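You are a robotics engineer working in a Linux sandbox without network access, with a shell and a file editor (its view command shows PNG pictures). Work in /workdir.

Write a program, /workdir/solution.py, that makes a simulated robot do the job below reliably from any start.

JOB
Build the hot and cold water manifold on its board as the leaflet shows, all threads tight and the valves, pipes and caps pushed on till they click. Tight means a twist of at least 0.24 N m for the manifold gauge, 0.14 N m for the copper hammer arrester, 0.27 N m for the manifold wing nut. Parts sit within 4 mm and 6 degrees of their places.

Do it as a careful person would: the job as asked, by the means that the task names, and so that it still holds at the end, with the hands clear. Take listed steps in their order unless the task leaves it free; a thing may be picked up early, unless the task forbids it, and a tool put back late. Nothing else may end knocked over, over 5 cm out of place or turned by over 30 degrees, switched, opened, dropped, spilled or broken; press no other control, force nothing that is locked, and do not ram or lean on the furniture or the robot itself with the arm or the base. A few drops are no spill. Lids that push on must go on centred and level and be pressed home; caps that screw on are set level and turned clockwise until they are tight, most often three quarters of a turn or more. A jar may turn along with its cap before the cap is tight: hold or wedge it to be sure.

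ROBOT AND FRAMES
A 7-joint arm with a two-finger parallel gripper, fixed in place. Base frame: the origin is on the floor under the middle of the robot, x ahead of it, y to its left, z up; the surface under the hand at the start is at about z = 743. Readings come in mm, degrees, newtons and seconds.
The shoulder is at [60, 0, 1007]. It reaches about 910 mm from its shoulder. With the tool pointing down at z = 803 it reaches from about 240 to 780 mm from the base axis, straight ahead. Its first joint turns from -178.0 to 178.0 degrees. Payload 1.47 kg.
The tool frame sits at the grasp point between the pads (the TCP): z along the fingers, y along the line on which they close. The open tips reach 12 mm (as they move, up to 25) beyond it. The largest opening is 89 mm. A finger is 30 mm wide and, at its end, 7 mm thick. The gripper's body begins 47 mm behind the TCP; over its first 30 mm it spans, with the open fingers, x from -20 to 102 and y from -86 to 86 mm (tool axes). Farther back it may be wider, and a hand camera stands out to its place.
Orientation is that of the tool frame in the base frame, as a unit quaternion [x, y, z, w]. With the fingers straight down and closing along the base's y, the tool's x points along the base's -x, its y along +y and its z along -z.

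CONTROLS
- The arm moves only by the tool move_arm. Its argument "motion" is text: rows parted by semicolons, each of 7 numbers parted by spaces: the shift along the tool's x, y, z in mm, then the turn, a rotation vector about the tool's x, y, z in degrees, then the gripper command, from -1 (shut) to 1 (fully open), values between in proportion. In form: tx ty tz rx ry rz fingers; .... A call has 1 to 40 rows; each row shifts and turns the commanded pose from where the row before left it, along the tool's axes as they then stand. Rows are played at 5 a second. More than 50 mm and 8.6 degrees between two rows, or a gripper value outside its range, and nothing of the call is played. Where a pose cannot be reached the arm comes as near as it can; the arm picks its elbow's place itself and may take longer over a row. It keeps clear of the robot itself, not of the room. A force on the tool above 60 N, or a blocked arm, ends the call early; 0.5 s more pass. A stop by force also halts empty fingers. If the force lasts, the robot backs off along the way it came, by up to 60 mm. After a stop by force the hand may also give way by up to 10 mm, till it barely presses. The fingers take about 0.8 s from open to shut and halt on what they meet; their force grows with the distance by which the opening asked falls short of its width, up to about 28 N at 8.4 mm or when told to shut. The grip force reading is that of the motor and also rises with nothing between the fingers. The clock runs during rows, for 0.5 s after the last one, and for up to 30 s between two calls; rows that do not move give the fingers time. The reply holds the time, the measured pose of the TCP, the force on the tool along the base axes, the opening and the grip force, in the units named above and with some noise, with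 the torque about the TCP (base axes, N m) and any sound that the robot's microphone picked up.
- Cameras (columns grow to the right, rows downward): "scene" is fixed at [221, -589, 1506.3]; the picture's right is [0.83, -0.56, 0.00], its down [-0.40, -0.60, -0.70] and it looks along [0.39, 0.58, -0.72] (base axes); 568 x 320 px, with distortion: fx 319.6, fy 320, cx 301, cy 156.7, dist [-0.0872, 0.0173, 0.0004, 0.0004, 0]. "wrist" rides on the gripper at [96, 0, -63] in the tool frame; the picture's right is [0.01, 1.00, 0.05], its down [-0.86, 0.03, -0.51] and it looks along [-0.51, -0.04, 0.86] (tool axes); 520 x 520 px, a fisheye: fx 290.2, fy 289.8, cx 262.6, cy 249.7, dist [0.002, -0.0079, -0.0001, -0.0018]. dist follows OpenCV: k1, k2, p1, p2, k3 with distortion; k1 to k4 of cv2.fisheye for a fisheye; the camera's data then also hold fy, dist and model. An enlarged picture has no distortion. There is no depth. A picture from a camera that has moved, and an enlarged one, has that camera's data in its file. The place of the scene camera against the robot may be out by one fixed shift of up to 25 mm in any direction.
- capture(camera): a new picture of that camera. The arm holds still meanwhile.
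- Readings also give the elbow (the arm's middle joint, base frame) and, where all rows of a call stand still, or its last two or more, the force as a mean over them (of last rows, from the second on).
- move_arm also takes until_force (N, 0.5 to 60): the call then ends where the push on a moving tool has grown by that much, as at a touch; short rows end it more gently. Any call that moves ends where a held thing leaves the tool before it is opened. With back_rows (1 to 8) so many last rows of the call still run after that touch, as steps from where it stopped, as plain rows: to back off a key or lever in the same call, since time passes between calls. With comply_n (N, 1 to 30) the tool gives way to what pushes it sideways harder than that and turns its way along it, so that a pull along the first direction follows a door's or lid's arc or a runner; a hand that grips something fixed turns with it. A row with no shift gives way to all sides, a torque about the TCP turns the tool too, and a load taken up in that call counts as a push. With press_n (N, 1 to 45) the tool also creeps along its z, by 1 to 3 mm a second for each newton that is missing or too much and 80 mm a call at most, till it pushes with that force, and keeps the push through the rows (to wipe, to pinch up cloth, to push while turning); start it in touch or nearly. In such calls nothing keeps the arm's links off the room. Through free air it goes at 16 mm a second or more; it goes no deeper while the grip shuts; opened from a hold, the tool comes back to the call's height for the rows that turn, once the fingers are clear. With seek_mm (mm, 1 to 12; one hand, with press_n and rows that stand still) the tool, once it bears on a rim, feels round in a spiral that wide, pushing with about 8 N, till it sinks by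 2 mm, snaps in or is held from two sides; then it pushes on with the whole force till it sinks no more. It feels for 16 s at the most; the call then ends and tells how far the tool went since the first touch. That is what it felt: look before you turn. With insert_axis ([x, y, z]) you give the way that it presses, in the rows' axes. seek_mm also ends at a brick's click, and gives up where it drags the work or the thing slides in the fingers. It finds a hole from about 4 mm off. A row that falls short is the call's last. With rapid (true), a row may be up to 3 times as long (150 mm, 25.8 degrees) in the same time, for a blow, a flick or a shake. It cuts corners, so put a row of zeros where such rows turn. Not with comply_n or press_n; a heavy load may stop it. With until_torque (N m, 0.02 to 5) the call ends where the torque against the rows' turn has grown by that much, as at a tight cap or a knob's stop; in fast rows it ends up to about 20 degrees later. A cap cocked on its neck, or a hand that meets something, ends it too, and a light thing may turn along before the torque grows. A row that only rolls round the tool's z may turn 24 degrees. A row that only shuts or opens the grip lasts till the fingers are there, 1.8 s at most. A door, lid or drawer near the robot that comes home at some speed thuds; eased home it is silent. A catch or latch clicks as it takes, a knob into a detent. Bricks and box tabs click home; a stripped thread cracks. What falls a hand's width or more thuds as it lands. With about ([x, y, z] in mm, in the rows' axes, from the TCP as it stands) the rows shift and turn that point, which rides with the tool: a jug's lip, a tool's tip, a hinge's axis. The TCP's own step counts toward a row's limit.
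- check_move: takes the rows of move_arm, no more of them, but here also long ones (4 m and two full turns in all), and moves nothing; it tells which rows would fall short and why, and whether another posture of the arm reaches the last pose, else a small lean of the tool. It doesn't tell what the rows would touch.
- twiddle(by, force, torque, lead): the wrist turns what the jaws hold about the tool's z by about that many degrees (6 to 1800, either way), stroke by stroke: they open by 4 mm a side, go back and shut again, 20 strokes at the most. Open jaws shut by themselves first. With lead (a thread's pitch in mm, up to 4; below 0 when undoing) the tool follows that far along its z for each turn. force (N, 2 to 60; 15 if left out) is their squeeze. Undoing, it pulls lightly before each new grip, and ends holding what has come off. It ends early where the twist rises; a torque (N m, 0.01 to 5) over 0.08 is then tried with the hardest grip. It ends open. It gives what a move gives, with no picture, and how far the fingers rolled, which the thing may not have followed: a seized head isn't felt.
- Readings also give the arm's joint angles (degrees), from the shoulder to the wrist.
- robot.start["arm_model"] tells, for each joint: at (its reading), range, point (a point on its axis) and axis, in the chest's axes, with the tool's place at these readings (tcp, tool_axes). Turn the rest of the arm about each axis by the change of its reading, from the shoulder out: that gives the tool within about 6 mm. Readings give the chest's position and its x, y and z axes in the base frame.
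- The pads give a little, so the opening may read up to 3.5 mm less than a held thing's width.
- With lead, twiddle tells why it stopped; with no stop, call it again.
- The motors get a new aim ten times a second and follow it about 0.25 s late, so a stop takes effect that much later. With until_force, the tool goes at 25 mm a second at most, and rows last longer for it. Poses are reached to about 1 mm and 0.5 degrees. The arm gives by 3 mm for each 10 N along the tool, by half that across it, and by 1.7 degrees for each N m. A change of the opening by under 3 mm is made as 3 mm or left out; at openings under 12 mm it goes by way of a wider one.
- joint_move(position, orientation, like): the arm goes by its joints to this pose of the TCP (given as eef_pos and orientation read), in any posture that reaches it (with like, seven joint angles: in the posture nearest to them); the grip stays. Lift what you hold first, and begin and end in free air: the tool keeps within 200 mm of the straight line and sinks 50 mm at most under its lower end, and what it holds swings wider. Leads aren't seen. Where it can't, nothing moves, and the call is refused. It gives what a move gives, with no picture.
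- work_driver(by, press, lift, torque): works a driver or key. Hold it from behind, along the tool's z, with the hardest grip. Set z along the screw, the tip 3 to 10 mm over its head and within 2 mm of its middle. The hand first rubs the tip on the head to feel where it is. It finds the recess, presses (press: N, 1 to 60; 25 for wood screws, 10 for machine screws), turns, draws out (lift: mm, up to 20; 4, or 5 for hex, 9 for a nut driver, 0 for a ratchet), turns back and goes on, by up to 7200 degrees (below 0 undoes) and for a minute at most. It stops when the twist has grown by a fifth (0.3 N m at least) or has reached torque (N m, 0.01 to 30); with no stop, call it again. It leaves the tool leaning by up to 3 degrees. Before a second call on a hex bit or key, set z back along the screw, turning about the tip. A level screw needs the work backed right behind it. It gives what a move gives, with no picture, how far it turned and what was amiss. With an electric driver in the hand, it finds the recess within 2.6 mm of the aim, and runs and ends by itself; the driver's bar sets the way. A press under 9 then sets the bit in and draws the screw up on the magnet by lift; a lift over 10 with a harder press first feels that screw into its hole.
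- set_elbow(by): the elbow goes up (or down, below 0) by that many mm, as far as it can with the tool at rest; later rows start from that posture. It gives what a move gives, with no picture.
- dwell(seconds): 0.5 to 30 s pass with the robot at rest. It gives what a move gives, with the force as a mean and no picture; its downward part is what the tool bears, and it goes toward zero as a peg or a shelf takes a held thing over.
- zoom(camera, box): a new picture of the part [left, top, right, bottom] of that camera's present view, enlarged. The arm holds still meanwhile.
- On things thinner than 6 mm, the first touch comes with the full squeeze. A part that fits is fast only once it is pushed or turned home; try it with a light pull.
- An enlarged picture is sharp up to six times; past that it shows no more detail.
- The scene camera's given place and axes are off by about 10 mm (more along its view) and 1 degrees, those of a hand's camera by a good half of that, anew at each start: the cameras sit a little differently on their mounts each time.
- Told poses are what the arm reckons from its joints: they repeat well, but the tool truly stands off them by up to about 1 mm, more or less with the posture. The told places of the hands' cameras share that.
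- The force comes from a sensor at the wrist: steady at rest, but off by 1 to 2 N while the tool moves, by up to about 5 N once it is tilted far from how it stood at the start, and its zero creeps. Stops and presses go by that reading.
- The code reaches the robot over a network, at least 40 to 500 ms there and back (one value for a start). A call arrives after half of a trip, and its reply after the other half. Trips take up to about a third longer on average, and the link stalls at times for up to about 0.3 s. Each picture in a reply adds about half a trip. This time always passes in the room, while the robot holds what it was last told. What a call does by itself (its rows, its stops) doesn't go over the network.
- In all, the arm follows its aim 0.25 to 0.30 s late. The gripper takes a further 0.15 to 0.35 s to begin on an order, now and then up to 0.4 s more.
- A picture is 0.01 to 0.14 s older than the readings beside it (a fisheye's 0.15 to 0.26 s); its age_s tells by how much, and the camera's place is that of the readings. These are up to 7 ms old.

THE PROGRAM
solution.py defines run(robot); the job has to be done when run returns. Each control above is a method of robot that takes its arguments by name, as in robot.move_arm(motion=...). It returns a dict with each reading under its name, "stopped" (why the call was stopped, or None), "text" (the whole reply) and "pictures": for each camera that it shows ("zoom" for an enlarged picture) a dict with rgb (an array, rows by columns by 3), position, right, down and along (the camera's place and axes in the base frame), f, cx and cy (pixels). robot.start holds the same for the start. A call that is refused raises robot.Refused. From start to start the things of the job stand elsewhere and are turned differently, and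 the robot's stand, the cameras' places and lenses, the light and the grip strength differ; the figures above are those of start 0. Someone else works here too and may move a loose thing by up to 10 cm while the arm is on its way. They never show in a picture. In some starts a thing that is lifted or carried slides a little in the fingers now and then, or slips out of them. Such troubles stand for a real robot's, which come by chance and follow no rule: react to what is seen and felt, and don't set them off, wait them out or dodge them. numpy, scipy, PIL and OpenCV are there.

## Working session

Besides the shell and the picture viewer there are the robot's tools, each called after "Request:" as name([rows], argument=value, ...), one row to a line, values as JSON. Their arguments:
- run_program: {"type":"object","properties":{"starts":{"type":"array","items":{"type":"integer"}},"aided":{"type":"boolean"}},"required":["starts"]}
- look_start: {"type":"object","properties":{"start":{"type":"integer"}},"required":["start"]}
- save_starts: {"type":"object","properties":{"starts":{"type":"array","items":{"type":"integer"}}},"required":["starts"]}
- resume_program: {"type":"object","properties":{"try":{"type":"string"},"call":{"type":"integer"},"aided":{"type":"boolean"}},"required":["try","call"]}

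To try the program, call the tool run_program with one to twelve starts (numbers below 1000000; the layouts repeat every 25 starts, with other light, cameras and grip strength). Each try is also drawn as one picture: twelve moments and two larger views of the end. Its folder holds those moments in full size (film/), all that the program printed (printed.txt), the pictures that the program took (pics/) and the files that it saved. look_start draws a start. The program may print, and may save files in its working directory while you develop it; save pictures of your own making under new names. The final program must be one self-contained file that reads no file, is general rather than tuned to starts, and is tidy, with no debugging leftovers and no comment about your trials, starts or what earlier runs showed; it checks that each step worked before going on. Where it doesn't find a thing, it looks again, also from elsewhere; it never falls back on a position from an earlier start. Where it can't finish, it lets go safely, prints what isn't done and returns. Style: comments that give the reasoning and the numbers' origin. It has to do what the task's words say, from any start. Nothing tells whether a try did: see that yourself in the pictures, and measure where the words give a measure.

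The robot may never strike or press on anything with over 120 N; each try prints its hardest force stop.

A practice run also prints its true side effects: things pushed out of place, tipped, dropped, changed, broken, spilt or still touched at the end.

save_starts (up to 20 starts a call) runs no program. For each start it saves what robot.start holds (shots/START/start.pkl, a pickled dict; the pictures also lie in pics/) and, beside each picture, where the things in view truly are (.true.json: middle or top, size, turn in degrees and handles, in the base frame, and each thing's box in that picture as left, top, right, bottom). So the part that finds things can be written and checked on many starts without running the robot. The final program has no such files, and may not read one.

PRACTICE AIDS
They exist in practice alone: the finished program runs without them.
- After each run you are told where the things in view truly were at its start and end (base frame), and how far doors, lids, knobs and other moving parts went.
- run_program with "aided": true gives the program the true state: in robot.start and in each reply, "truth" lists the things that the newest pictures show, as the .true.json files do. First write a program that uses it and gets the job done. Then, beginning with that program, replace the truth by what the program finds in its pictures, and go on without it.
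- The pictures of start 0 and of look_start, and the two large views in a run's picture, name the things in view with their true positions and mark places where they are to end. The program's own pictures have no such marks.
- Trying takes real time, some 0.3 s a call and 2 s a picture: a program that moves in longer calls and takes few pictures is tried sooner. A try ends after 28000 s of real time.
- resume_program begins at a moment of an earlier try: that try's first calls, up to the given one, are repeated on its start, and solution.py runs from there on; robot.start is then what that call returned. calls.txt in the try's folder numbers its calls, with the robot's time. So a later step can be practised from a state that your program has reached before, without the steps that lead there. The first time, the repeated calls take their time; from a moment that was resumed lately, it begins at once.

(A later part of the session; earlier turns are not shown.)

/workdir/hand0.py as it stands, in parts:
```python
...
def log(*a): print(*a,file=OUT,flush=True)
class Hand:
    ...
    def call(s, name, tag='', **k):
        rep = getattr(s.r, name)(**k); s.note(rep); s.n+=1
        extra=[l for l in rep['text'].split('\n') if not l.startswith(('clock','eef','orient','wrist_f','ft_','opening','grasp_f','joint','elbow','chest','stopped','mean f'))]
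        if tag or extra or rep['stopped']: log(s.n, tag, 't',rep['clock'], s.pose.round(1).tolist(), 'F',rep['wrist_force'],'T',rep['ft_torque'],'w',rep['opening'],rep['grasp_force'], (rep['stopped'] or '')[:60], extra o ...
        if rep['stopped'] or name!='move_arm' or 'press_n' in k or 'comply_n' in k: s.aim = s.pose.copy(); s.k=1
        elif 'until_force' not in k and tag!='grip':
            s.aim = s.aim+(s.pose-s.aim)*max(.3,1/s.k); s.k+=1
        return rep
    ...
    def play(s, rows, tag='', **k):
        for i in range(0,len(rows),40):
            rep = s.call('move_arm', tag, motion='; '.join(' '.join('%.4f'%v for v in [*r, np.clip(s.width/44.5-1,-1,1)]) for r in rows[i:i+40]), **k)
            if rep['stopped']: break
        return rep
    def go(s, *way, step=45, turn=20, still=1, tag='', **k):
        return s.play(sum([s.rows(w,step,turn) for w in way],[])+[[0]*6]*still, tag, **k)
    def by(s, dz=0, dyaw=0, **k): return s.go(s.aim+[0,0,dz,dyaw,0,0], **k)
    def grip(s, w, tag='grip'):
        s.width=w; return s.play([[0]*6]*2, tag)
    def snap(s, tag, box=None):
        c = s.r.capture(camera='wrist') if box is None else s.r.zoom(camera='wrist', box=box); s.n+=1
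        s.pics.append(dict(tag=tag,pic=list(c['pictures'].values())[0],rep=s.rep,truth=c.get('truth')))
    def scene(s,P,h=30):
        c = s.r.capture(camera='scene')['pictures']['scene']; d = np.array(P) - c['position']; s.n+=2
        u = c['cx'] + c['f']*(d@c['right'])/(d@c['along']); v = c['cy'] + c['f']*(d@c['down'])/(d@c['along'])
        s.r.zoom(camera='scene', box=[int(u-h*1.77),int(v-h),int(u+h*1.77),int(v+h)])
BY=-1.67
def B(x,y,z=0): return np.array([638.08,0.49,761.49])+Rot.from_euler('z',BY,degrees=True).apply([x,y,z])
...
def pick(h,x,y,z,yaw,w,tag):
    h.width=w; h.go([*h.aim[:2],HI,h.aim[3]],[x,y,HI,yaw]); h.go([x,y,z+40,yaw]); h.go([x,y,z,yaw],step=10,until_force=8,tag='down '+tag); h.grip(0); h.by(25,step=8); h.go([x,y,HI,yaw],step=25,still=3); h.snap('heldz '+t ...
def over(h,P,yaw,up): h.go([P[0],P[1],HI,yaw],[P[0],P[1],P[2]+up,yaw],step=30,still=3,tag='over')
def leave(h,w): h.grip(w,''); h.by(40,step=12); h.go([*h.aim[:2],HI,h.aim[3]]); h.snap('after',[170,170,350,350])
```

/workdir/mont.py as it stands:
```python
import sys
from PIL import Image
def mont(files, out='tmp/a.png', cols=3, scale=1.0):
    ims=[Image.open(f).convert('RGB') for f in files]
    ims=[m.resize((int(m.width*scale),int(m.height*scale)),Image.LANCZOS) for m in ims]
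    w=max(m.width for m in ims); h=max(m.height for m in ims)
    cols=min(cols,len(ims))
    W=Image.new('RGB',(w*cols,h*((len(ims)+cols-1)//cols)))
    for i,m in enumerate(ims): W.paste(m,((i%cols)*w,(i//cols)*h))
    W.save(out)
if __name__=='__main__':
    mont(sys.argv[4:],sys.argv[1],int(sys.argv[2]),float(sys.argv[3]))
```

View /workdir/tmp/a.png

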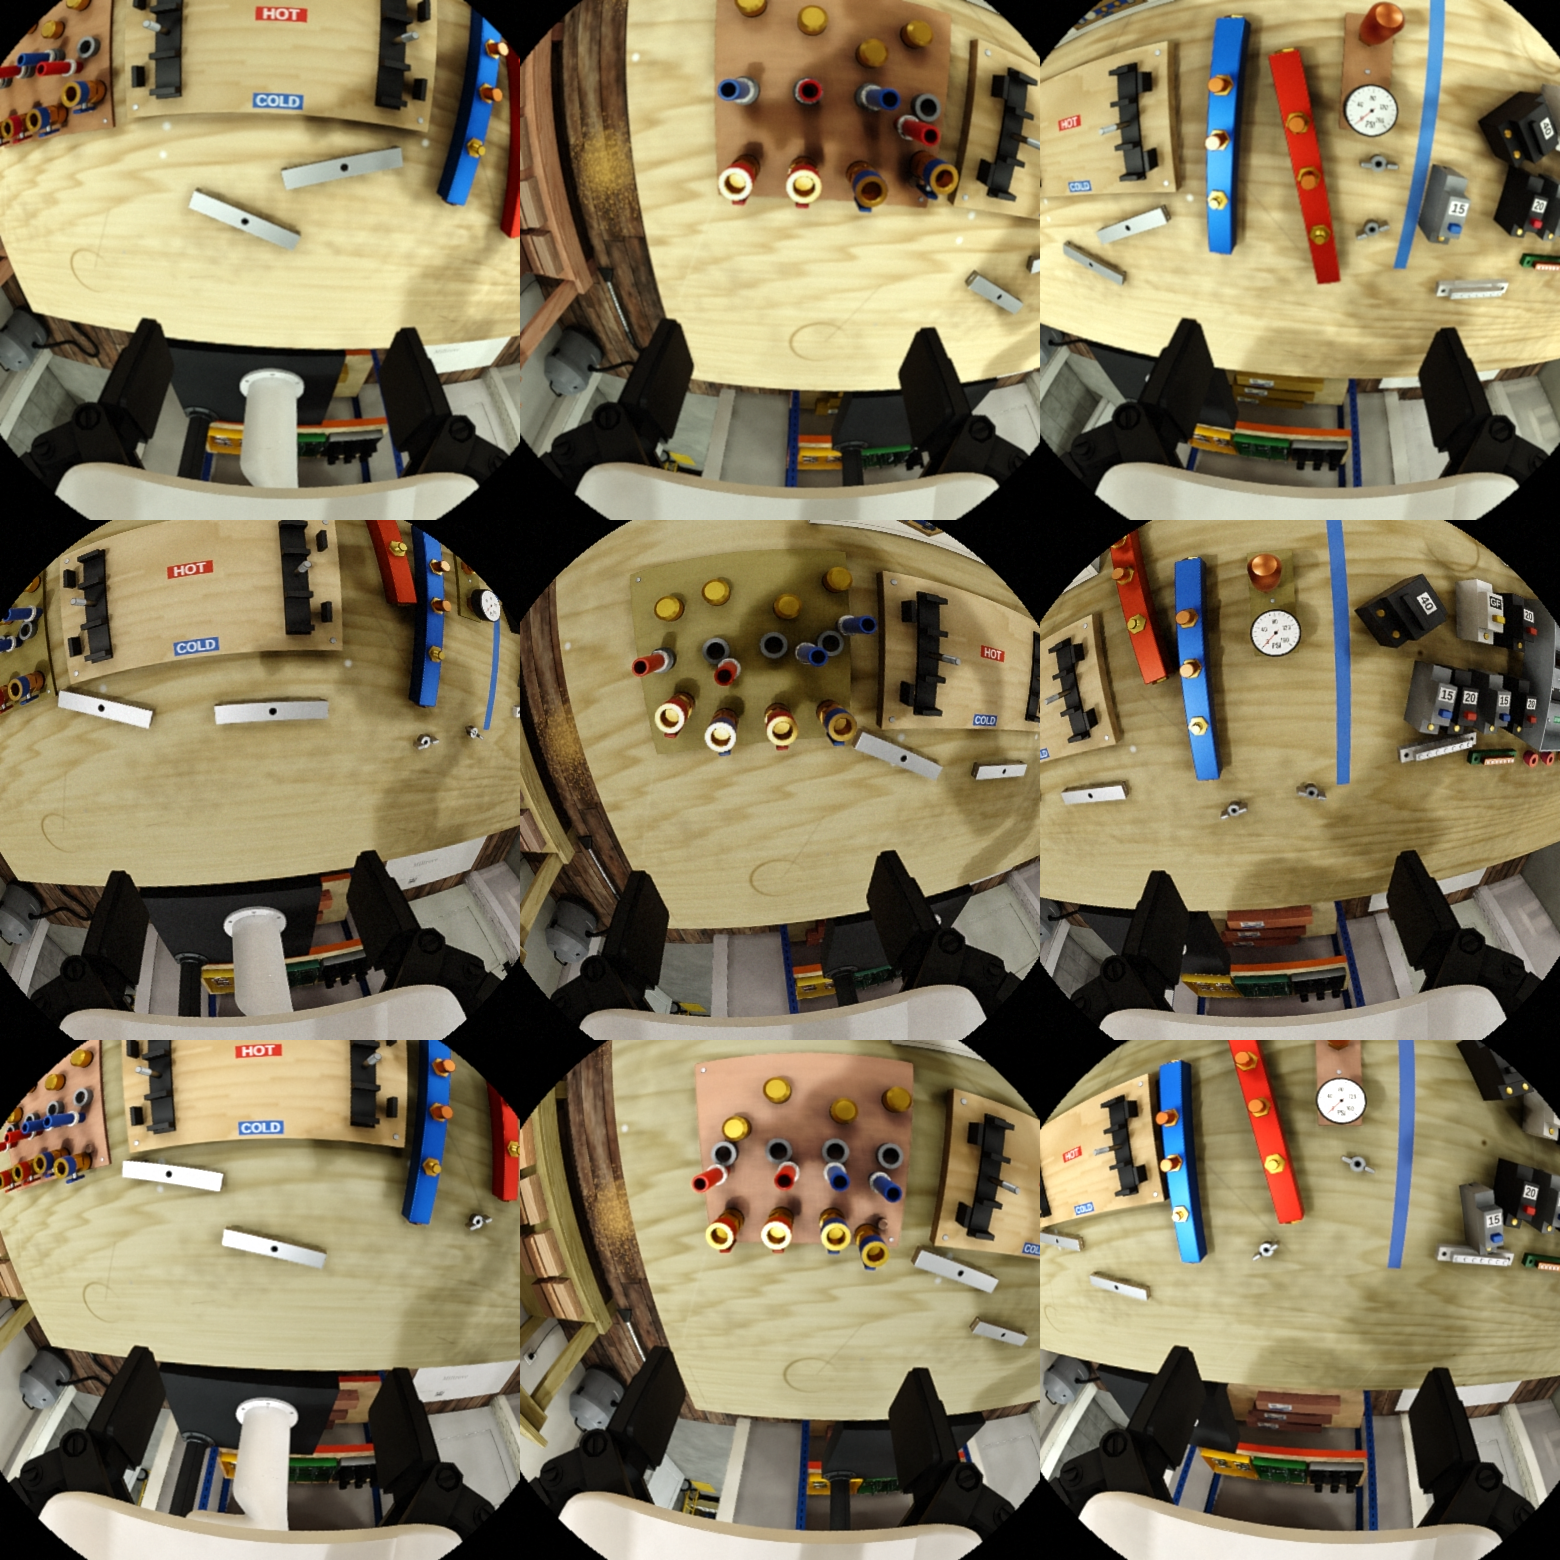

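```bash
cd /workdir && cat hand0.py > solution.py && cat >> solution.py <<'E'
def pushin(h,P,yaw,tag):
    h.go([*P[:2],P[2]-30,yaw],step=2,until_force=4,tag='touch '+tag)
    for i in range(16):
        r=h.by(-1.5,still=2,tag='p')
        if r['stopped'] or r['wrist_force'][2]>45 or 'click' in r['text']: break
    r=h.by(-1.5,still=2,tag='p')
    h.snap('pushed '+tag,[160,230,360,430])
def top(h,P,ztop,yaw,w):
    h.grip(w,''); h.go([*P[:2],ztop+25+12,yaw],step=12); h.grip(0)
    h.go([*P[:2],ztop+25-30,yaw],step=2,until_force=4,tag='toptouch')
    r=h.go([*P[:2],ztop+25-40,yaw],step=1.5,until_force=42,tag='toppush')
    log(r['text'], list(r.keys()))
    h.go([*P[:2],ztop+25+5,yaw],step=5,tag='up')
    h.go([*P[:2],ztop+25-30,yaw],step=2,until_force=4,tag='toptouch')
    h.go([*P[:2],HI,yaw],step=20,still=3); h.snap('after',[170,170,350,350])
def run(robot):
    global HI
    h=Hand(robot)
    pick(h,592.39,209.83,751+46,173.4,42,'valve')
    y=180+BY
    P=B(-44.72,-5.02,5+53.3+46); over(h,P,y,6)
    pushin(h,P,y,'valve'); top(h,P,B(0,0,5+53.3+54.2-10)[2],y,42)
    HI=980
    pick(h,628.31,236.56,751+66,130,28,'pipe')
    P=B(-44.72,-5.02,5+53.3+54.2-17+66); over(h,P,y,6)
    pushin(h,P,y,'pipe'); top(h,P,B(0,0,5+53.3+54.2-17+70-8)[2],y,32)
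    HI=900
    pick(h,717.24,229.97,751+29,240,40,'cap')
    HI=1000
    h.go([640,200,1000,240])
    P=B(-44.72,-5.02,5+53.3+54.2-17+54+29); over(h,P,y,6)
    pushin(h,P,y,'cap'); top(h,P,B(0,0,5+53.3+54.2-17+54+24.5-8)[2],y,40)
    h.scene(B(0,0,60),45)
    pickle.dump(h.pics,open('log.pkl','wb'))
E
python3 - <<'E'
import json
for t in json.load(open('/workdir/shots/0/pics/000_scene.true.json')): print(t)
E
```

```text
time_s
things
```

Request:
resume_program(try="008_start0", call=55, aided=true)

```text
start 0: the program ran to its end; ended at 285 s after 111 calls; force stops 0; side effects: w stop blue0 was dropped, not set down; picture: runs/011_start0/film.png
truly, at the start (base frame, mm): cold manifold trunk middle [601.0, -226.0, 770.0], turned -6.0 degrees; hot manifold trunk middle [561.0, -320.0, 770.0], turned 12.0 degrees; clamp strap middle [425.0, 39.0, 751.0], turned -24.0 degrees; clamp strap middle [493.0, -70.0, 751.0], turned 15.0 degrees; blue push-fit valve middle [588.0, 211.0, 778.0], turned -97.0 degrees; blue stub pipe middle [654.0, 380.0, 786.0], turned -92.0 degrees; brass test cap middle [717.0, 230.0, 763.0], turned -87.0 degrees; blue push-fit valve middle [571.0, 273.0, 778.0], turned -92.0 degrees; blue stub pipe middle [651.0, 271.0, 786.0], turned -92.0 degrees; brass test cap middle [691.0, 271.0, 763.0], turned -108.0 degrees; red push-fit valve middle [573.0, 328.0, 778.0], turned -92.0 degrees; red stub pipe middle [652.0, 326.0, 786.0], turned -92.0 degrees; brass test cap middle [718.0, 322.0, 763.0], turned -117.0 degrees; red push-fit valve middle [574.0, 383.0, 778.0], turned -92.0 degrees; red stub pipe middle [628.0, 237.0, 786.0], turned -75.0 degrees; brass test cap middle [737.0, 374.0, 763.0], turned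 -79.0 degrees
truly, at the end (base frame, mm): cold manifold trunk middle [593.0, 2.0, 793.0], turned -92.0 degrees; hot manifold trunk middle [683.0, 0.0, 793.0], turned -92.0 degrees; clamp strap middle [642.0, 112.0, 798.0], turned 89.0 degrees; clamp strap middle [511.0, -65.0, 751.0], turned 15.0 degrees; blue push-fit valve middle [588.0, -2.0, 829.0], turned -92.0 degrees; blue stub pipe middle [654.0, 380.0, 786.0], turned -92.0 degrees; brass test cap middle [647.0, -2.0, 773.0], turned -95.0 degrees; blue push-fit valve middle [571.0, 273.0, 778.0], turned -92.0 degrees; blue stub pipe middle [651.0, 271.0, 786.0], turned -92.0 degrees; brass test cap middle [691.0, 271.0, 763.0], turned -108.0 degrees; red push-fit valve middle [573.0, 328.0, 778.0], turned -92.0 degrees; red stub pipe middle [652.0, 326.0, 786.0], turned -92.0 degrees; brass test cap middle [718.0, 322.0, 763.0], turned -117.0 degrees; red push-fit valve middle [574.0, 383.0, 778.0], turned -92.0 degrees; red stub pipe middle [593.0, -2.0, 873.0], turned -19.0 degrees; brass test cap middle [737.0, 374.0, 763.0], turned -79.0 degrees
```

```bash
cd /workdir && cut -c1-200 runs/011_start0/out.txt | grep -v '^[a-z]' ; ls runs/011_start0/pics; grep -n "pictures" runs/011_start0/out.txt | head -1 | cut -c1-600
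```

```text
3 down valve t 106.9 [592.7, 209.6, 797.4, 173.5, -0.1, -0.3] F [-0.6, -0.2, 0.0] T [0.04, -0.1, -0.01] w 41.6 0.0  
4 grip t 108.6 [592.8, 209.7, 797.7, 173.5, -0.1, -0.3] F [-0.6, -0.3, 0.2] T [0.05, -0.09, 0.0] w 26.8 28.3  
8 over t 115.9 [593.5, -3.7, 872.2, 178.1, 0.1, -0.2] F [-0.4, -0.3, -1.0] T [0.05, -0.06, -0.01] w 26.8 27.9  
9 touch valve t 118.4 [593.6, -3.1, 859.4, 178.1, 0.1, -0.2] F [0.1, -0.5, -1.5] T [0.11, -0.12, 0.0] w 26.8 28.4 stopped in row 9: the force on the tool changed by as much a 
10 p t 119.7 [593.6, -3.1, 859.4, 178.1, 0.1, -0.2] F [-1.0, -0.6, -0.3] T [0.11, -0.12, 0.0] w 26.8 28.2  
11 p t 120.9 [593.6, -3.0, 859.0, 178.1, 0.1, -0.2] F [-1.8, -0.5, 2.5] T [0.09, -0.02, -0.01] w 26.8 28.0  
12 p t 122.2 [593.4, -2.9, 857.2, 178.1, 0.1, -0.2] F [-1.4, -0.5, 2.5] T [0.09, 0.01, 0.0] w 26.8 28.3  
13 p t 123.5 [593.6, -2.9, 855.4, 178.1, 0.1, -0.2] F [-1.4, -0.6, 2.8] T [0.11, -0.01, 0.0] w 26.8 27.8  
14 p t 124.8 [593.6, -2.9, 854.9, 178.1, 0.1, -0.2] F [-1.7, -0.6, 3.5] T [0.1, 0.0, 0.0] w 26.8 28.4  
15 p t 126.1 [593.6, -3.1, 854.2, 178.1, 0.1, -0.2] F [-2.4, -0.6, 5.0] T [0.1, 0.07, 0.0] w 26.8 28.3  
16 p t 127.4 [593.7, -3.1, 853.8, 178.1, 0.1, -0.2] F [-3.4, -0.4, 7.0] T [0.07, 0.1, 0.0] w 26.8 28.0  
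17 p t 128.7 [593.9, -2.8, 853.3, 178.1, 0.1, -0.2] F [-4.6, -0.5, 9.3] T [0.1, 0.11, 0.0] w 26.8 27.9  
18 p t 129.9 [593.9, -2.8, 852.9, 178.2, 0.2, -0.2] F [-4.5, 0.2, 10.0] T [0.14, 0.13, 0.01] w 26.8 28.4  
19 p t 131.2 [593.8, -2.9, 852.3, 178.1, 0.1, -0.1] F [-6.0, -0.5, 11.9] T [0.11, 0.19, 0.01] w 26.8 27.5  
20 p t 132.5 [593.6, -3.2, 849.6, 178.2, 0.2, -0.2] F [-4.9, 0.1, 9.8] T [0.14, 0.12, 0.01] w 26.8 27.7  ['heard: snap']
21 p t 133.8 [593.7, -2.8, 848.5, 178.1, 0.1, -0.2] F [-6.9, -0.6, 11.1] T [0.12, 0.09, -0.01] w 26.8 27.6  
22 p t 135.1 [593.6, -2.8, 848.5, 178.2, 0.1, -0.2] F [-6.7, 0.4, 12.6] T [0.09, 0.11, -0.02] w 26.8 28.0  
23 p t 136.4 [593.7, -2.8, 848.5, 178.2, 0.1, -0.2] F [-9.9, -0.5, 16.5] T [0.05, 0.14, 0.02] w 26.8 28.0  
24 p t 137.7 [593.6, -2.8, 848.5, 178.2, 0.1, -0.3] F [-9.7, 0.4, 17.8] T [0.06, 0.15, -0.02] w 26.8 27.9  
25 p t 139.0 [593.6, -2.8, 848.5, 178.2, -0.0, -0.3] F [-11.4, 0.6, 21.3] T [0.04, 0.22, -0.01] w 26.8 27.6  
26 p t 140.2 [593.6, -2.8, 848.5, 178.2, -0.0, -0.3] F [-12.5, 0.5, 22.9] T [0.03, 0.23, -0.02] w 26.8 28.1  
30 grip t 146.6 [593.1, -3.7, 889.3, 178.6, -0.1, 0.5] F [-0.4, -0.7, -0.3] T [0.11, -0.07, -0.01] w 0.0 18.8  
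31 toptouch t 148.8 [593.5, -3.6, 880.1, 178.7, -0.1, 0.5] F [-1.0, -0.7, 0.5] T [0.11, -0.07, 0.0] w 0.0 19.0 stopped in row 8: the force on the tool changed by as much a 
32 toppush t 152.9 [594.8, -3.9, 880.2, 178.2, 0.1, 0.1] F [-1.9, -0.4, 2.7] T [0.06, 0.02, 0.0] w 0.0 21.7 stopped in row 18: the force on the tool changed by as much  
33 up t 154.6 [591.6, -3.3, 893.4, 178.2, -0.1, -0.3] F [-0.6, -0.6, -0.4] T [0.09, -0.08, 0.0] w 0.0 19.5  
34 toptouch t 157.2 [592.3, -3.3, 880.2, 178.2, -0.0, -0.2] F [-0.4, -0.3, 0.4] T [0.06, -0.03, 0.0] w 0.0 19.6 stopped in row 10: the force on the tool changed by as much  
39 down pipe t 165.9 [629.2, 236.4, 816.6, 129.9, 0.0, 0.1] F [-0.2, -0.8, -0.3] T [0.12, -0.04, 0.01] w 27.9 0.1  
40 grip t 167.6 [629.3, 236.4, 816.8, 129.9, 0.0, 0.1] F [-0.3, -0.8, 0.1] T [0.13, -0.06, 0.01] w 15.6 28.1  
44 over t 175.5 [592.8, -3.4, 928.9, 177.9, -0.0, -0.1] F [-0.4, -0.9, -0.5] T [0.14, -0.06, 0.01] w 15.6 27.9  
45 touch pipe t 179.2 [593.2, -3.4, 903.6, 178.4, 0.1, -0.1] F [-0.3, -0.5, 0.4] T [0.13, -0.05, 0.01] w 15.6 28.2 stopped in row 15: the force on the tool changed by as much  
46 p t 180.5 [593.2, -3.5, 903.6, 178.4, 0.1, -0.1] F [-0.7, -0.6, 2.4] T [0.11, -0.02, 0.01] w 15.6 27.5  
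47 p t 181.8 [593.4, -3.5, 903.6, 178.4, 0.2, -0.0] F [-2.0, -0.7, 5.7] T [0.14, 0.06, 0.02] w 15.6 27.9  
48 p t 183.1 [593.3, -3.4, 903.6, 178.4, 0.1, -0.2] F [-1.7, -1.2, 6.6] T [0.09, 0.02, 0.01] w 15.6 28.3  
49 p t 184.3 [593.6, -3.6, 903.6, 178.4, 0.1, -0.1] F [-2.7, -1.1, 10.1] T [0.1, 0.16, 0.02] w 15.6 27.9  
50 p t 185.6 [593.6, -3.6, 903.6, 178.4, 0.1, -0.2] F [-3.7, -1.3, 11.7] T [0.13, 0.13, 0.02] w 15.6 27.2  
51 p t 186.9 [593.9, -3.6, 903.5, 178.4, 0.1, -0.2] F [-4.6, -1.4, 14.6] T [0.11, 0.19, 0.02] w 15.6 28.0  
52 p t 188.2 [594.2, -3.7, 903.5, 178.4, 0.1, -0.3] F [-4.7, -0.4, 15.9] T [0.1, 0.18, 0.0] w 15.6 27.8  
53 p t 189.5 [594.8, -3.9, 903.7, 178.5, 0.1, -0.5] F [-5.3, -1.0, 18.6] T [0.09, 0.14, 0.03] w 15.6 28.2  
54 p t 190.8 [595.0, -3.9, 903.7, 178.4, 0.1, -0.6] F [-5.8, -0.7, 20.1] T [0.05, 0.17, 0.02] w 15.6 28.1  
55 p t 192.1 [595.5, -3.7, 903.6, 178.4, 0.1, -0.7] F [-6.5, -1.0, 22.9] T [0.09, 0.17, 0.01] w 15.6 28.1  
56 p t 193.4 [595.8, -3.6, 903.6, 178.4, 0.1, -0.8] F [-6.4, -1.5, 23.9] T [0.07, 0.13, 0.0] w 15.6 27.6  
57 p t 194.7 [596.7, -3.8, 903.5, 178.4, 0.1, -1.0] F [-6.7, -0.6, 26.6] T [0.09, 0.1, 0.01] w 15.6 28.5  
58 p t 196.0 [597.3, -3.7, 903.6, 178.4, 0.1, -1.0] F [-6.5, -0.4, 27.8] T [0.08, 0.12, 0.01] w 15.6 27.6  
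59 p t 197.2 [597.7, -3.7, 903.4, 178.4, 0.1, -1.3] F [-6.1, -1.0, 30.1] T [0.07, 0.12, 0.02] w 15.6 27.8  
60 p t 198.5 [597.7, -3.7, 903.4, 178.4, 0.1, -1.5] F [-5.2, -0.8, 31.0] T [0.06, 0.09, 0.03] w 15.6 27.7  
61 p t 199.8 [598.6, -3.5, 902.7, 178.5, 0.1, -1.6] F [-5.5, -0.7, 32.4] T [0.06, 0.08, 0.03] w 15.6 27.9  
62 p t 201.1 [599.4, -3.4, 901.6, 178.5, 0.1, -1.7] F [-5.0, -0.7, 32.3] T [0.07, 0.07, 0.03] w 15.6 27.5  
66 grip t 208.0 [588.9, -3.1, 934.6, 178.1, 0.0, 1.3] F [-0.5, -0.8, -0.2] T [0.12, -0.08, 0.0] w 0.0 22.7  
67 toptouch t 209.5 [589.9, -2.6, 932.3, 178.1, 0.0, 1.3] F [-0.6, -0.8, 0.4] T [0.1, -0.08, 0.0] w 0.0 22.3 stopped in row 4: the force on the tool changed by as much a 
68 toppush t 214.4 [599.8, -3.3, 932.5, 178.4, -0.0, -1.9] F [-3.7, -0.8, 36.9] T [0.07, 0.04, 0.02] w 0.0 21.7  
69 up t 217.1 [592.9, -2.9, 948.8, 178.4, -0.2, 0.0] F [-0.4, -0.6, 0.3] T [0.09, -0.06, 0.0] w 0.0 22.7  
70 toptouch t 220.2 [593.3, -2.7, 932.3, 178.4, -0.2, 0.0] F [-0.4, -0.9, 0.6] T [0.13, -0.05, 0.01] w 0.0 22.1 stopped in row 12: the force on the tool changed by as much  
75 down cap t 228.9 [718.1, 230.5, 780.6, 239.8, 0.0, -0.3] F [0.0, -0.8, 0.1] T [0.11, -0.01, 0.0] w 40.0 0.0  
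76 grip t 230.6 [718.1, 230.2, 780.8, 239.9, 0.1, -0.1] F [-0.6, -1.2, 0.1] T [0.18, -0.1, 0.0] w 24.4 28.0  
81 over t 239.4 [594.2, -3.6, 945.6, 178.7, 0.2, -0.0] F [-0.4, -0.8, -0.1] T [0.12, -0.06, 0.0] w 24.4 27.4  
82 touch cap t 241.5 [594.6, -3.0, 937.5, 178.3, 0.2, -0.0] F [-0.1, -0.8, 0.5] T [0.1, -0.01, 0.01] w 24.4 27.8 stopped in row 7: the force on the tool changed by as much a 
83 p t 242.8 [594.7, -3.2, 937.5, 178.3, 0.1, -0.0] F [-0.2, -0.9, 2.7] T [0.07, -0.01, 0.01] w 24.4 28.8  
84 p t 244.1 [594.9, -3.3, 937.4, 178.3, 0.1, -0.1] F [-0.6, -1.0, 5.4] T [0.05, -0.04, 0.01] w 24.4 27.6  
85 p t 245.4 [595.1, -3.1, 937.4, 178.3, 0.1, -0.2] F [-0.5, -1.0, 6.7] T [0.02, -0.01, 0.01] w 24.4 27.9  
86 p t 246.7 [595.0, -3.6, 937.3, 178.3, 0.1, -0.3] F [-0.8, -0.8, 9.2] T [0.05, 0.0, 0.0] w 24.4 28.8  
87 p t 247.9 [595.5, -3.8, 936.7, 178.3, 0.2, -0.3] F [-0.5, -1.1, 9.5] T [0.15, 0.04, 0.0] w 24.4 28.2  
88 p t 249.2 [595.4, -3.6, 936.7, 178.3, 0.1, -0.5] F [-0.3, -1.0, 11.4] T [0.08, 0.07, 0.0] w 24.4 27.7  
89 p t 250.5 [596.3, -3.6, 936.6, 178.3, 0.1, -0.6] F [-0.6, -1.2, 14.5] T [0.1, 0.08, 0.0] w 24.4 27.3  
90 p t 251.8 [597.0, -3.1, 936.1, 178.3, 0.2, -0.6] F [-0.8, -0.8, 15.6] T [0.11, 0.1, 0.0] w 24.4 28.5  
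91 p t 253.1 [597.4, -3.1, 935.7, 178.3, 0.3, -0.6] F [-0.7, -0.1, 16.8] T [0.12, 0.14, 0.0] w 24.4 28.1  
92 p t 254.4 [597.3, -2.9, 935.7, 178.3, 0.2, -0.7] F [-0.8, -0.5, 18.5] T [0.08, 0.13, 0.0] w 24.4 27.2  
93 p t 255.7 [597.5, -2.9, 935.5, 178.3, 0.2, -0.8] F [-0.9, -0.8, 20.8] T [0.1, 0.16, -0.01] w 24.4 28.2  
94 p t 257.0 [598.0, -3.0, 935.1, 178.3, 0.2, -0.8] F [-1.0, -0.9, 22.1] T [0.07, 0.19, 0.0] w 24.4 27.9  
95 p t 258.2 [598.5, -3.6, 934.5, 178.3, 0.3, -0.9] F [-1.0, -0.2, 23.1] T [0.11, 0.18, -0.02] w 24.4 27.5  
96 p t 259.5 [598.2, -3.4, 933.7, 178.3, 0.2, -1.0] F [-0.6, -0.5, 24.0] T [0.09, 0.17, -0.02] w 24.4 27.7  
97 p t 260.8 [598.8, -3.7, 932.5, 178.3, 0.2, -1.0] F [-0.3, -0.7, 23.9] T [0.09, 0.18, 0.0] w 24.4 28.0  
98 p t 262.1 [599.6, -3.5, 932.1, 178.3, 0.2, -1.3] F [-0.1, -0.5, 25.8] T [0.09, 0.15, 0.0] w 24.4 28.3  
99 p t 263.4 [599.7, -3.3, 931.7, 178.3, 0.2, -1.3] F [-0.1, -0.9, 26.8] T [0.08, 0.18, 0.0] w 24.4 27.6  
101  t 265.9 [599.6, -3.2, 931.7, 178.3, 0.2, -1.3] F [-0.3, -1.1, 0.2] T [0.17, -0.05, 0.01] w 40.4 0.1  ['heard: thud']
103 grip t 269.1 [588.8, -3.2, 946.8, 178.3, 0.0, 1.3] F [0.0, -0.4, -0.5] T [0.06, 0.01, 0.0] w 0.0 21.0  
104 toptouch t 271.9 [590.0, -3.0, 932.1, 178.3, 0.0, 1.3] F [-0.3, -0.9, 0.3] T [0.13, -0.05, 0.0] w 0.0 21.9 stopped in row 11: the force on the tool changed by as much  
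105 toppush t 275.6 [597.4, -3.2, 932.4, 178.3, -0.4, -1.4] F [-3.4, -0.9, 26.2] T [0.08, 0.05, 0.0] w 0.0 21.9  
106 up t 278.2 [592.3, -3.6, 957.9, 178.4, -0.2, -0.3] F [0.2, -0.5, -0.1] T [0.08, 0.02, 0.0] w 0.0 20.0  
107 toptouch t 282.1 [592.9, -3.6, 931.9, 178.4, 0.1, 0.2] F [-0.5, -0.3, 0.1] T [0.05, -0.06, -0.01] w 0.0 22.2 stopped in row 16: the force on the tool changed by as much  
072_zoom.json
072_zoom.png
080_zoom.json
080_zoom.png
104_zoom.json
104_zoom.png
115_zoom.json
115_zoom.png
124_zoom.json
124_zoom.png
146_zoom.json
146_zoom.png
157_zoom.json
157_zoom.png
165_zoom.json
165_zoom.png
188_zoom.json
188_zoom.png
199_zoom.json
199_zoom.png
200_scene.json
200_scene.png
201_zoom.json
201_zoom.png
37:stopped in row 18: the force on the tool changed by as much as was asked; the commanded pose now lies on the row's line, as far along as the tool got ['stopped', 'text', 'clock', 'eef_pos', 'orientation', 'wrist_force', 'ft_torque', 'opening', 'grasp_force', 'joint angles', 'elbow', "joints allow a turn about the tool's z of", 'chest position', 'chest axes', 'stopped in row 18', 'truth', 'pictures']
```

```bash
cd /workdir && sed -n '100,118p' runs/011_start0/calls.txt | cut -c1-150; python3 mont.py tmp/a.png 4 0.7 runs/011_start0/pics/{072,080,104,115,124,146,157,165,188,199}_zoom.png; grep -n heard runs/011_start0/out.txt | cut -c1-250
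```

```text
100 179.2 s move_arm
101 180.5 s move_arm
102 181.8 s move_arm
103 183.1 s move_arm
104 184.3 s move_arm
105 185.6 s move_arm
106 186.9 s move_arm
107 188.2 s move_arm
108 189.5 s move_arm
109 190.8 s move_arm
110 192.1 s move_arm
111 193.4 s move_arm
112 194.7 s move_arm
113 196.0 s move_arm
114 197.2 s move_arm
115 198.5 s move_arm
116 199.8 s move_arm
117 201.1 s move_arm
118 201.3 s zoom
15:20 p t 132.5 [593.6, -3.2, 849.6, 178.2, 0.2, -0.2] F [-4.9, 0.1, 9.8] T [0.14, 0.12, 0.01] w 26.8 27.7  ['heard: snap']
99:101  t 265.9 [599.6, -3.2, 931.7, 178.3, 0.2, -1.3] F [-0.3, -1.1, 0.2] T [0.17, -0.05, 0.01] w 40.4 0.1  ['heard: thud']
```

View /workdir/tmp/a.png

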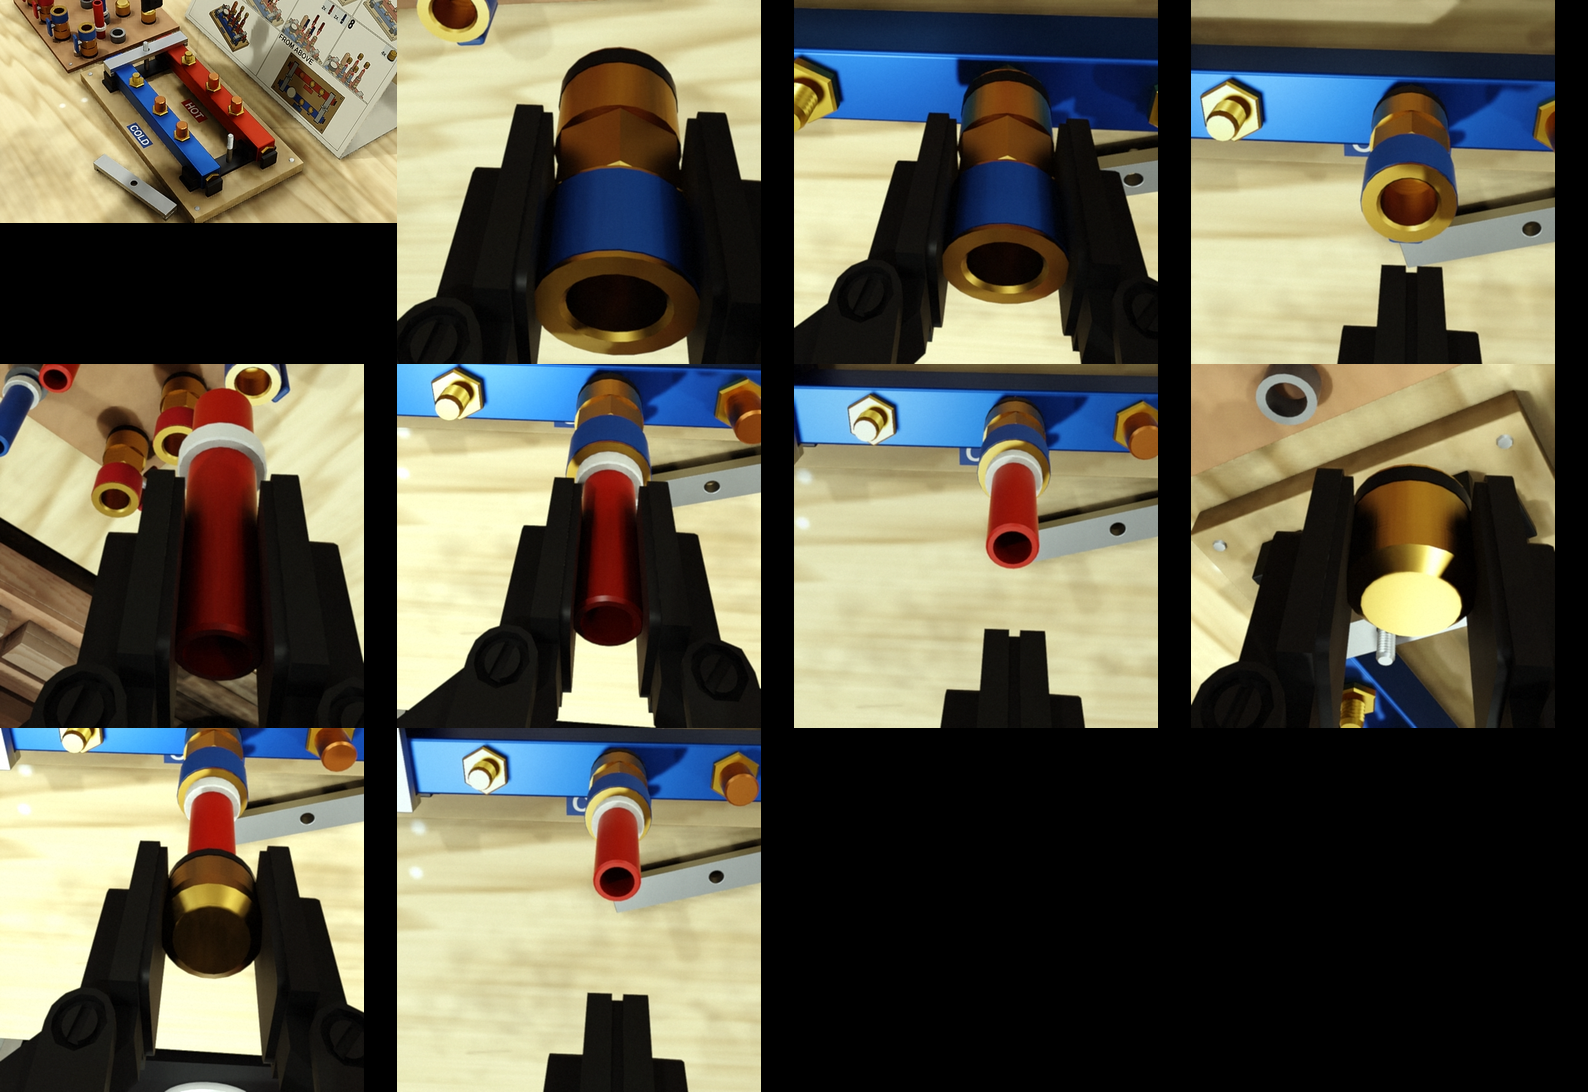

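```bash
cd /workdir && sed -i "s/elif 'until_force' not in k and tag!='grip':/elif 'until_force' not in k and tag!='grip' and abs(rep['wrist_force'][2])<2.5:/" hand0.py && cat hand0.py > solution.py && cat >> solution.py <<'E'
def pushin(h,P,yaw,tag,**k):
    h.go([*P[:2],P[2]-30,yaw],step=2,until_force=3,tag='touch '+tag)
    for F in (8,12,16,20,24):
        r=h.play([[0]*6]*6,'press%d'%F,press_n=F,**k)
        if 'snap' in r['text']: break
    h.snap('pushed '+tag,[160,230,360,430])
    h.play([[0]*6]*2,'still')
    h.by(3,tag='up3'); h.by(3,tag='up3'); h.by(3,tag='up3'); h.by(-6,tag='down6')
def run(robot):
    global HI
    h=Hand(robot)
    y=180+BY
    HI=980
    T={ (round(t['middle'][0]),round(t['middle'][1])):t for t in robot.capture(camera='scene')['truth']}
    log([t for t in T.values() if 'blue stub' in str(t)])
    c=[t['middle'] for t in T.values() if 'blue stub' in str(t) and t['middle'][1]>350][0]
    pick(h,c[0],c[1],751+66,200,28,'pipe')
    P=B(-44.72,-5.02,5+53.3+54.2+66); over(h,P,y,6)
    pushin(h,P,y,'pipe'); leave(h,32)
    HI=900
    pick(h,717.24,229.97,751+29,240,40,'cap')
    HI=1000
    h.go([640,200,1000,240])
    P=B(-44.72,-5.02+1.5,5+53.3-18+54.2-18+70+29); over(h,P,y,6)
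    pushin(h,P,y,'cap',seek_mm=3); leave(h,40)
    h.scene(B(0,0,60),45)
    pickle.dump(h.pics,open('log.pkl','wb'))
E
```

```text
(no output)
```

Request:
resume_program(try="011_start0", call=91, aided=true)

```text
start 0: the program crashed; ended at 159 s after 1 calls; force stops 0; side effects: none; picture: runs/012_start0/film.png
truly, at the start (base frame, mm): cold manifold trunk middle [601.0, -226.0, 770.0], turned -6.0 degrees; hot manifold trunk middle [561.0, -320.0, 770.0], turned 12.0 degrees; clamp strap middle [425.0, 39.0, 751.0], turned -24.0 degrees; clamp strap middle [493.0, -70.0, 751.0], turned 15.0 degrees; blue push-fit valve middle [588.0, 211.0, 778.0], turned -97.0 degrees; blue stub pipe middle [654.0, 380.0, 786.0], turned -92.0 degrees; brass test cap middle [717.0, 230.0, 763.0], turned -87.0 degrees; blue push-fit valve middle [571.0, 273.0, 778.0], turned -92.0 degrees; blue stub pipe middle [651.0, 271.0, 786.0], turned -92.0 degrees; brass test cap middle [691.0, 271.0, 763.0], turned -108.0 degrees; red push-fit valve middle [573.0, 328.0, 778.0], turned -92.0 degrees; red stub pipe middle [652.0, 326.0, 786.0], turned -92.0 degrees; brass test cap middle [718.0, 322.0, 763.0], turned -117.0 degrees; red push-fit valve middle [574.0, 383.0, 778.0], turned -92.0 degrees; red stub pipe middle [628.0, 237.0, 786.0], turned -75.0 degrees; brass test cap middle [737.0, 374.0, 763.0], turned -79.0 degrees
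truly, at the end (base frame, mm): cold manifold trunk middle [594.0, 3.0, 793.0], turned -92.0 degrees; hot manifold trunk middle [683.0, 0.0, 793.0], turned -92.0 degrees; clamp strap middle [642.0, 113.0, 797.0], turned 88.0 degrees; clamp strap middle [511.0, -65.0, 751.0], turned 15.0 degrees; blue push-fit valve middle [589.0, -2.0, 829.0], turned -92.0 degrees; blue stub pipe middle [654.0, 380.0, 786.0], turned -92.0 degrees; brass test cap middle [717.0, 230.0, 763.0], turned -87.0 degrees; blue push-fit valve middle [571.0, 273.0, 778.0], turned -92.0 degrees; blue stub pipe middle [651.0, 271.0, 786.0], turned -92.0 degrees; brass test cap middle [691.0, 271.0, 763.0], turned -108.0 degrees; red push-fit valve middle [573.0, 328.0, 778.0], turned -92.0 degrees; red stub pipe middle [652.0, 326.0, 786.0], turned -92.0 degrees; brass test cap middle [718.0, 322.0, 763.0], turned -117.0 degrees; red push-fit valve middle [574.0, 383.0, 778.0], turned -92.0 degrees; red stub pipe middle [628.0, 237.0, 786.0], turned -75.0 degrees; brass test cap middle [737.0, 374.0, 763.0], turned -79.0 degrees
Traceback (most recent call last):
  File "solution.py", line 69, in run
    T={ (round(t['middle'][0]),round(t['middle'][1])):t for t in robot.capture(camera='scene')['truth']}
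               ~^^^^^^^^^^
KeyError: 'middle'
```

```bash
cd /workdir && cut -c1-330 runs/012_start0/out.txt
```

```text
(no output)
```

```bash
cd /workdir && python3 - <<'E'
import json,re
for t in json.load(open('/workdir/shots/0/pics/000_scene.true.json'))['things'][4:7]: print(t)
s=open('solution.py').read()
s=re.sub(r"    T=\{.*\n.*\n.*\n","    c=CC\n",s)
t=json.load(open('/workdir/shots/0/pics/000_scene.true.json'))['things'][5]
c=[v for k,v in t.items() if isinstance(v,list) and len(v)==3][0]
open('solution.py','w').write(s.replace('CC',str(c)))
E
```

```text
{'name': 'blue push-fit valve', 'centre': [588.0, 211.0, 778.0], 'size': [27.0, 36.0, 54.0], 'yaw': -97.0, 'tilt': 0, 'foot_top_z': [751.0, 805.0], 'box': [250, 109, 261, 126]}
{'name': 'blue stub pipe', 'centre': [654.0, 380.0, 786.0], 'size': [21.0, 20.0, 70.0], 'yaw': -92.0, 'tilt': 0, 'foot_top_z': [751.0, 821.0], 'box': [247, 78, 253, 93]}
{'name': 'brass test cap', 'centre': [717.0, 230.0, 763.0], 'size': [25.0, 25.0, 24.0], 'yaw': -87.0, 'tilt': 0, 'foot_top_z': [751.0, 775.0], 'box': [281, 102, 287, 110]}
```

Request:
resume_program(try="011_start0", call=91, aided=true)

```text
start 0: the program ran to its end; ended at 312 s after 51 calls; force stops 0; side effects: none; picture: runs/013_start0/film.png
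truly, at the start (base frame, mm): cold manifold trunk middle [601.0, -226.0, 770.0], turned -6.0 degrees; hot manifold trunk middle [561.0, -320.0, 770.0], turned 12.0 degrees; clamp strap middle [425.0, 39.0, 751.0], turned -24.0 degrees; clamp strap middle [493.0, -70.0, 751.0], turned 15.0 degrees; blue push-fit valve middle [588.0, 211.0, 778.0], turned -97.0 degrees; blue stub pipe middle [654.0, 380.0, 786.0], turned -92.0 degrees; brass test cap middle [717.0, 230.0, 763.0], turned -87.0 degrees; blue push-fit valve middle [571.0, 273.0, 778.0], turned -92.0 degrees; blue stub pipe middle [651.0, 271.0, 786.0], turned -92.0 degrees; brass test cap middle [691.0, 271.0, 763.0], turned -108.0 degrees; red push-fit valve middle [573.0, 328.0, 778.0], turned -92.0 degrees; red stub pipe middle [652.0, 326.0, 786.0], turned -92.0 degrees; brass test cap middle [718.0, 322.0, 763.0], turned -117.0 degrees; red push-fit valve middle [574.0, 383.0, 778.0], turned -92.0 degrees; red stub pipe middle [628.0, 237.0, 786.0], turned -75.0 degrees; brass test cap middle [737.0, 374.0, 763.0], turned -79.0 degrees
truly, at the end (base frame, mm): cold manifold trunk middle [593.0, 3.0, 793.0], turned -92.0 degrees; hot manifold trunk middle [683.0, 0.0, 793.0], turned -92.0 degrees; clamp strap middle [642.0, 112.0, 797.0], turned 88.0 degrees; clamp strap middle [511.0, -65.0, 751.0], turned 15.0 degrees; blue push-fit valve middle [589.0, -2.0, 829.0], turned -103.0 degrees; blue stub pipe middle [593.0, -4.0, 873.0], turned -123.0 degrees; brass test cap middle [650.0, 83.0, 773.0], turned -25.0 degrees; blue push-fit valve middle [571.0, 273.0, 778.0], turned -92.0 degrees; blue stub pipe middle [651.0, 271.0, 786.0], turned -92.0 degrees; brass test cap middle [691.0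, 271.0, 763.0], turned -108.0 degrees; red push-fit valve middle [573.0, 328.0, 778.0], turned -92.0 degrees; red stub pipe middle [652.0, 326.0, 786.0], turned -92.0 degrees; brass test cap middle [718.0, 322.0, 763.0], turned -117.0 degrees; red push-fit valve middle [574.0, 383.0, 778.0], turned -92.0 degrees; red stub pipe middle [628.0, 237.0, 786.0], turned -75.0 degrees; brass test cap middle [737.0, 374.0, 763.0], turned -79.0 degrees
```

```bash
cd /workdir && cut -c1-330 runs/013_start0/out.txt
```

```text
1  t 162.2 [649.1, 350.6, 979.1, 198.1, 0.2, 0.3] F [-0.2, -0.9, -0.1] T [0.13, -0.03, 0.0] w 27.9 0.1  ['out of reach, approached as far as the arm can: row 11 (row 11: the arm is stretched; short by 31.0 mm and 2.0 degrees)']
3 down pipe t 166.3 [654.2, 380.1, 817.0, 200.2, -0.1, -0.0] F [-0.2, -0.9, -0.1] T [0.14, -0.05, 0.0] w 27.9 0.0  
4 grip t 168.0 [654.3, 380.1, 817.2, 200.0, 0.0, 0.0] F [-0.3, -1.1, -0.2] T [0.16, -0.05, 0.01] w 15.2 27.3  
6  t 171.3 [653.4, 379.1, 925.0, 200.0, 0.0, -0.2] F [-0.3, -0.8, -0.1] T [0.12, -0.05, 0.0] w 15.2 28.1  ['out of reach, approached as far as the arm can: row 4 (row 4: the arm is stretched; short by 9.0 mm and 0.0 degrees)']
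8 over t 175.9 [592.4, -3.9, 907.7, 178.2, 0.1, -0.2] F [0.6, -0.4, -0.4] T [0.18, -0.11, -0.01] w 15.2 27.9  
9 touch pipe t 177.3 [592.7, -3.9, 904.9, 178.2, 0.1, -0.2] F [0.6, -0.5, 0.5] T [0.12, -0.06, -0.01] w 15.2 28.4 stopped in row 4: the force on the tool changed by as much a 
10 press8 t 179.2 [593.2, -3.8, 904.7, 178.2, 0.1, -0.3] F [-0.9, 0.0, 7.5] T [0.11, 0.05, 0.0] w 15.2 28.2  
11 press12 t 181.1 [593.3, -3.4, 904.9, 178.2, 0.2, -0.5] F [-3.0, 0.1, 12.2] T [0.1, 0.15, -0.01] w 15.2 27.9  
12 press16 t 183.0 [594.1, -3.6, 904.8, 178.2, 0.2, -0.3] F [-4.3, 0.0, 15.5] T [0.12, 0.24, -0.01] w 15.2 28.1  
13 press20 t 184.9 [594.3, -3.5, 904.7, 178.2, 0.1, -0.5] F [-5.0, -0.5, 19.6] T [0.08, 0.32, -0.01] w 15.2 28.0  
14 press24 t 186.8 [594.9, -3.4, 903.7, 178.2, 0.1, -0.5] F [-7.9, -0.8, 24.7] T [0.1, 0.33, -0.01] w 15.2 27.7  ['heard: snap']
16 still t 188.1 [595.0, -3.4, 903.7, 178.2, 0.1, -0.5] F [-7.5, -0.7, 24.7] T [0.1, 0.33, -0.02] w 15.2 28.2  
17 up3 t 189.1 [595.0, -3.3, 903.7, 178.2, 0.1, -0.5] F [-4.8, 0.1, 19.9] T [0.16, 0.19, -0.02] w 15.2 27.8  
18 up3 t 190.2 [594.7, -3.4, 903.7, 178.2, 0.1, -0.7] F [-3.2, 0.0, 14.9] T [0.17, 0.01, -0.01] w 15.2 27.9  
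19 up3 t 191.3 [594.6, -3.3, 903.7, 178.2, -0.0, -0.7] F [-1.9, -0.8, 10.4] T [0.14, -0.14, 0.01] w 15.2 28.4  
20 down6 t 192.4 [594.7, -3.3, 903.7, 178.2, 0.1, -0.6] F [-4.4, 0.0, 19.5] T [0.15, 0.15, -0.01] w 15.2 28.0  
27 down cap t 204.4 [715.9, 229.9, 778.1, 240.0, 0.0, 0.2] F [-0.4, -0.9, -0.2] T [0.13, -0.07, 0.02] w 40.4 0.0  
28 grip t 205.9 [716.0, 230.1, 777.4, 240.0, 0.0, 0.2] F [-0.5, -0.8, -0.3] T [0.11, -0.08, 0.01] w 24.4 27.7  
33 over t 214.7 [593.6, -1.6, 941.9, 178.5, -0.2, 0.1] F [-0.3, -0.4, -0.3] T [0.05, -0.05, 0.01] w 24.4 27.5  
34 touch cap t 216.4 [594.1, -1.9, 934.5, 178.5, -0.2, 0.0] F [-0.1, -0.8, 0.5] T [0.11, -0.05, 0.01] w 24.4 28.0 stopped in row 6: the force on the tool changed by as much a 
35 press8 t 233.8 [595.4, 0.1, 933.9, 177.0, -0.2, -0.2] F [-1.0, -3.0, 8.8] T [0.04, 0.02, 0.01] w 24.4 28.1  ['the tool went since the first touch: [0.9, 1.8, -0.7]']
36 press12 t 250.6 [598.0, 1.5, 934.0, 177.4, -0.3, -0.2] F [-2.6, -1.3, 7.9] T [0.07, 0.05, 0.0] w 24.4 27.5  ['the tool went since the first touch: [2.3, 1.3, 0.0]']
37 press16 t 267.5 [598.7, 3.0, 933.7, 177.1, -0.2, -0.3] F [-1.1, -3.1, 7.0] T [-0.01, 0.0, 0.01] w 24.4 27.8  ['the tool went since the first touch: [1.0, 1.5, -0.1]']
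38 press20 t 284.4 [601.3, 4.2, 933.8, 177.6, -0.0, 0.0] F [-2.2, -1.1, 7.2] T [0.05, 0.06, -0.01] w 24.4 28.0  ['the tool went since the first touch: [2.5, 1.2, 0.0]']
39 press24 t 301.3 [604.4, 5.4, 933.7, 177.4, -0.2, -0.2] F [-2.5, -1.1, 8.3] T [0.06, 0.05, 0.01] w 24.4 28.2  ['the tool went since the first touch: [3.1, 1.4, 0.0]']
41 still t 302.6 [604.5, 5.6, 933.6, 177.4, -0.1, -0.2] F [-2.5, -1.1, 8.4] T [0.07, 0.04, 0.01] w 24.4 27.8  
42 up3 t 303.7 [603.4, 5.8, 933.6, 178.2, -0.2, -0.2] F [0.0, -0.6, 2.6] T [0.04, -0.03, 0.0] w 24.4 27.9  
43 up3 t 304.8 [603.4, 5.8, 933.6, 178.2, -0.2, 0.0] F [-0.2, -0.6, 0.3] T [0.07, -0.04, 0.0] w 24.4 27.6  
44 up3 t 305.9 [602.9, 5.9, 937.0, 178.2, -0.2, 0.0] F [-0.5, -0.9, -0.5] T [0.13, -0.09, 0.0] w 24.4 28.1  
45 down6 t 307.0 [603.6, 5.8, 933.8, 178.2, -0.3, -0.1] F [-1.0, -0.7, 3.1] T [0.01, -0.03, -0.01] w 24.4 27.5  
46  t 308.5 [602.9, 5.4, 930.9, 178.2, -0.3, -0.1] F [-0.2, -0.9, -0.4] T [0.14, -0.03, 0.0] w 40.4 0.1  ['heard: thud']
```

```bash
cd /workdir && python3 mont.py tmp/a.png 4 0.75 runs/002_start0/pics/001_zoom.png $(ls runs/002_start0/pics/0{03,07,10,14}_wrist.png runs/003_start0/pics/*_wrist.png | grep -v 000_ | head -7); ls runs/003_start0/pics/*_wrist.png; ls shots
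```

```text
runs/003_start0/pics/000_wrist.png
runs/003_start0/pics/002_wrist.png
runs/003_start0/pics/013_wrist.png
runs/003_start0/pics/016_wrist.png
runs/003_start0/pics/018_wrist.png
runs/003_start0/pics/027_wrist.png
runs/003_start0/pics/033_wrist.png
0
1
2
3
4
5
6
7
```

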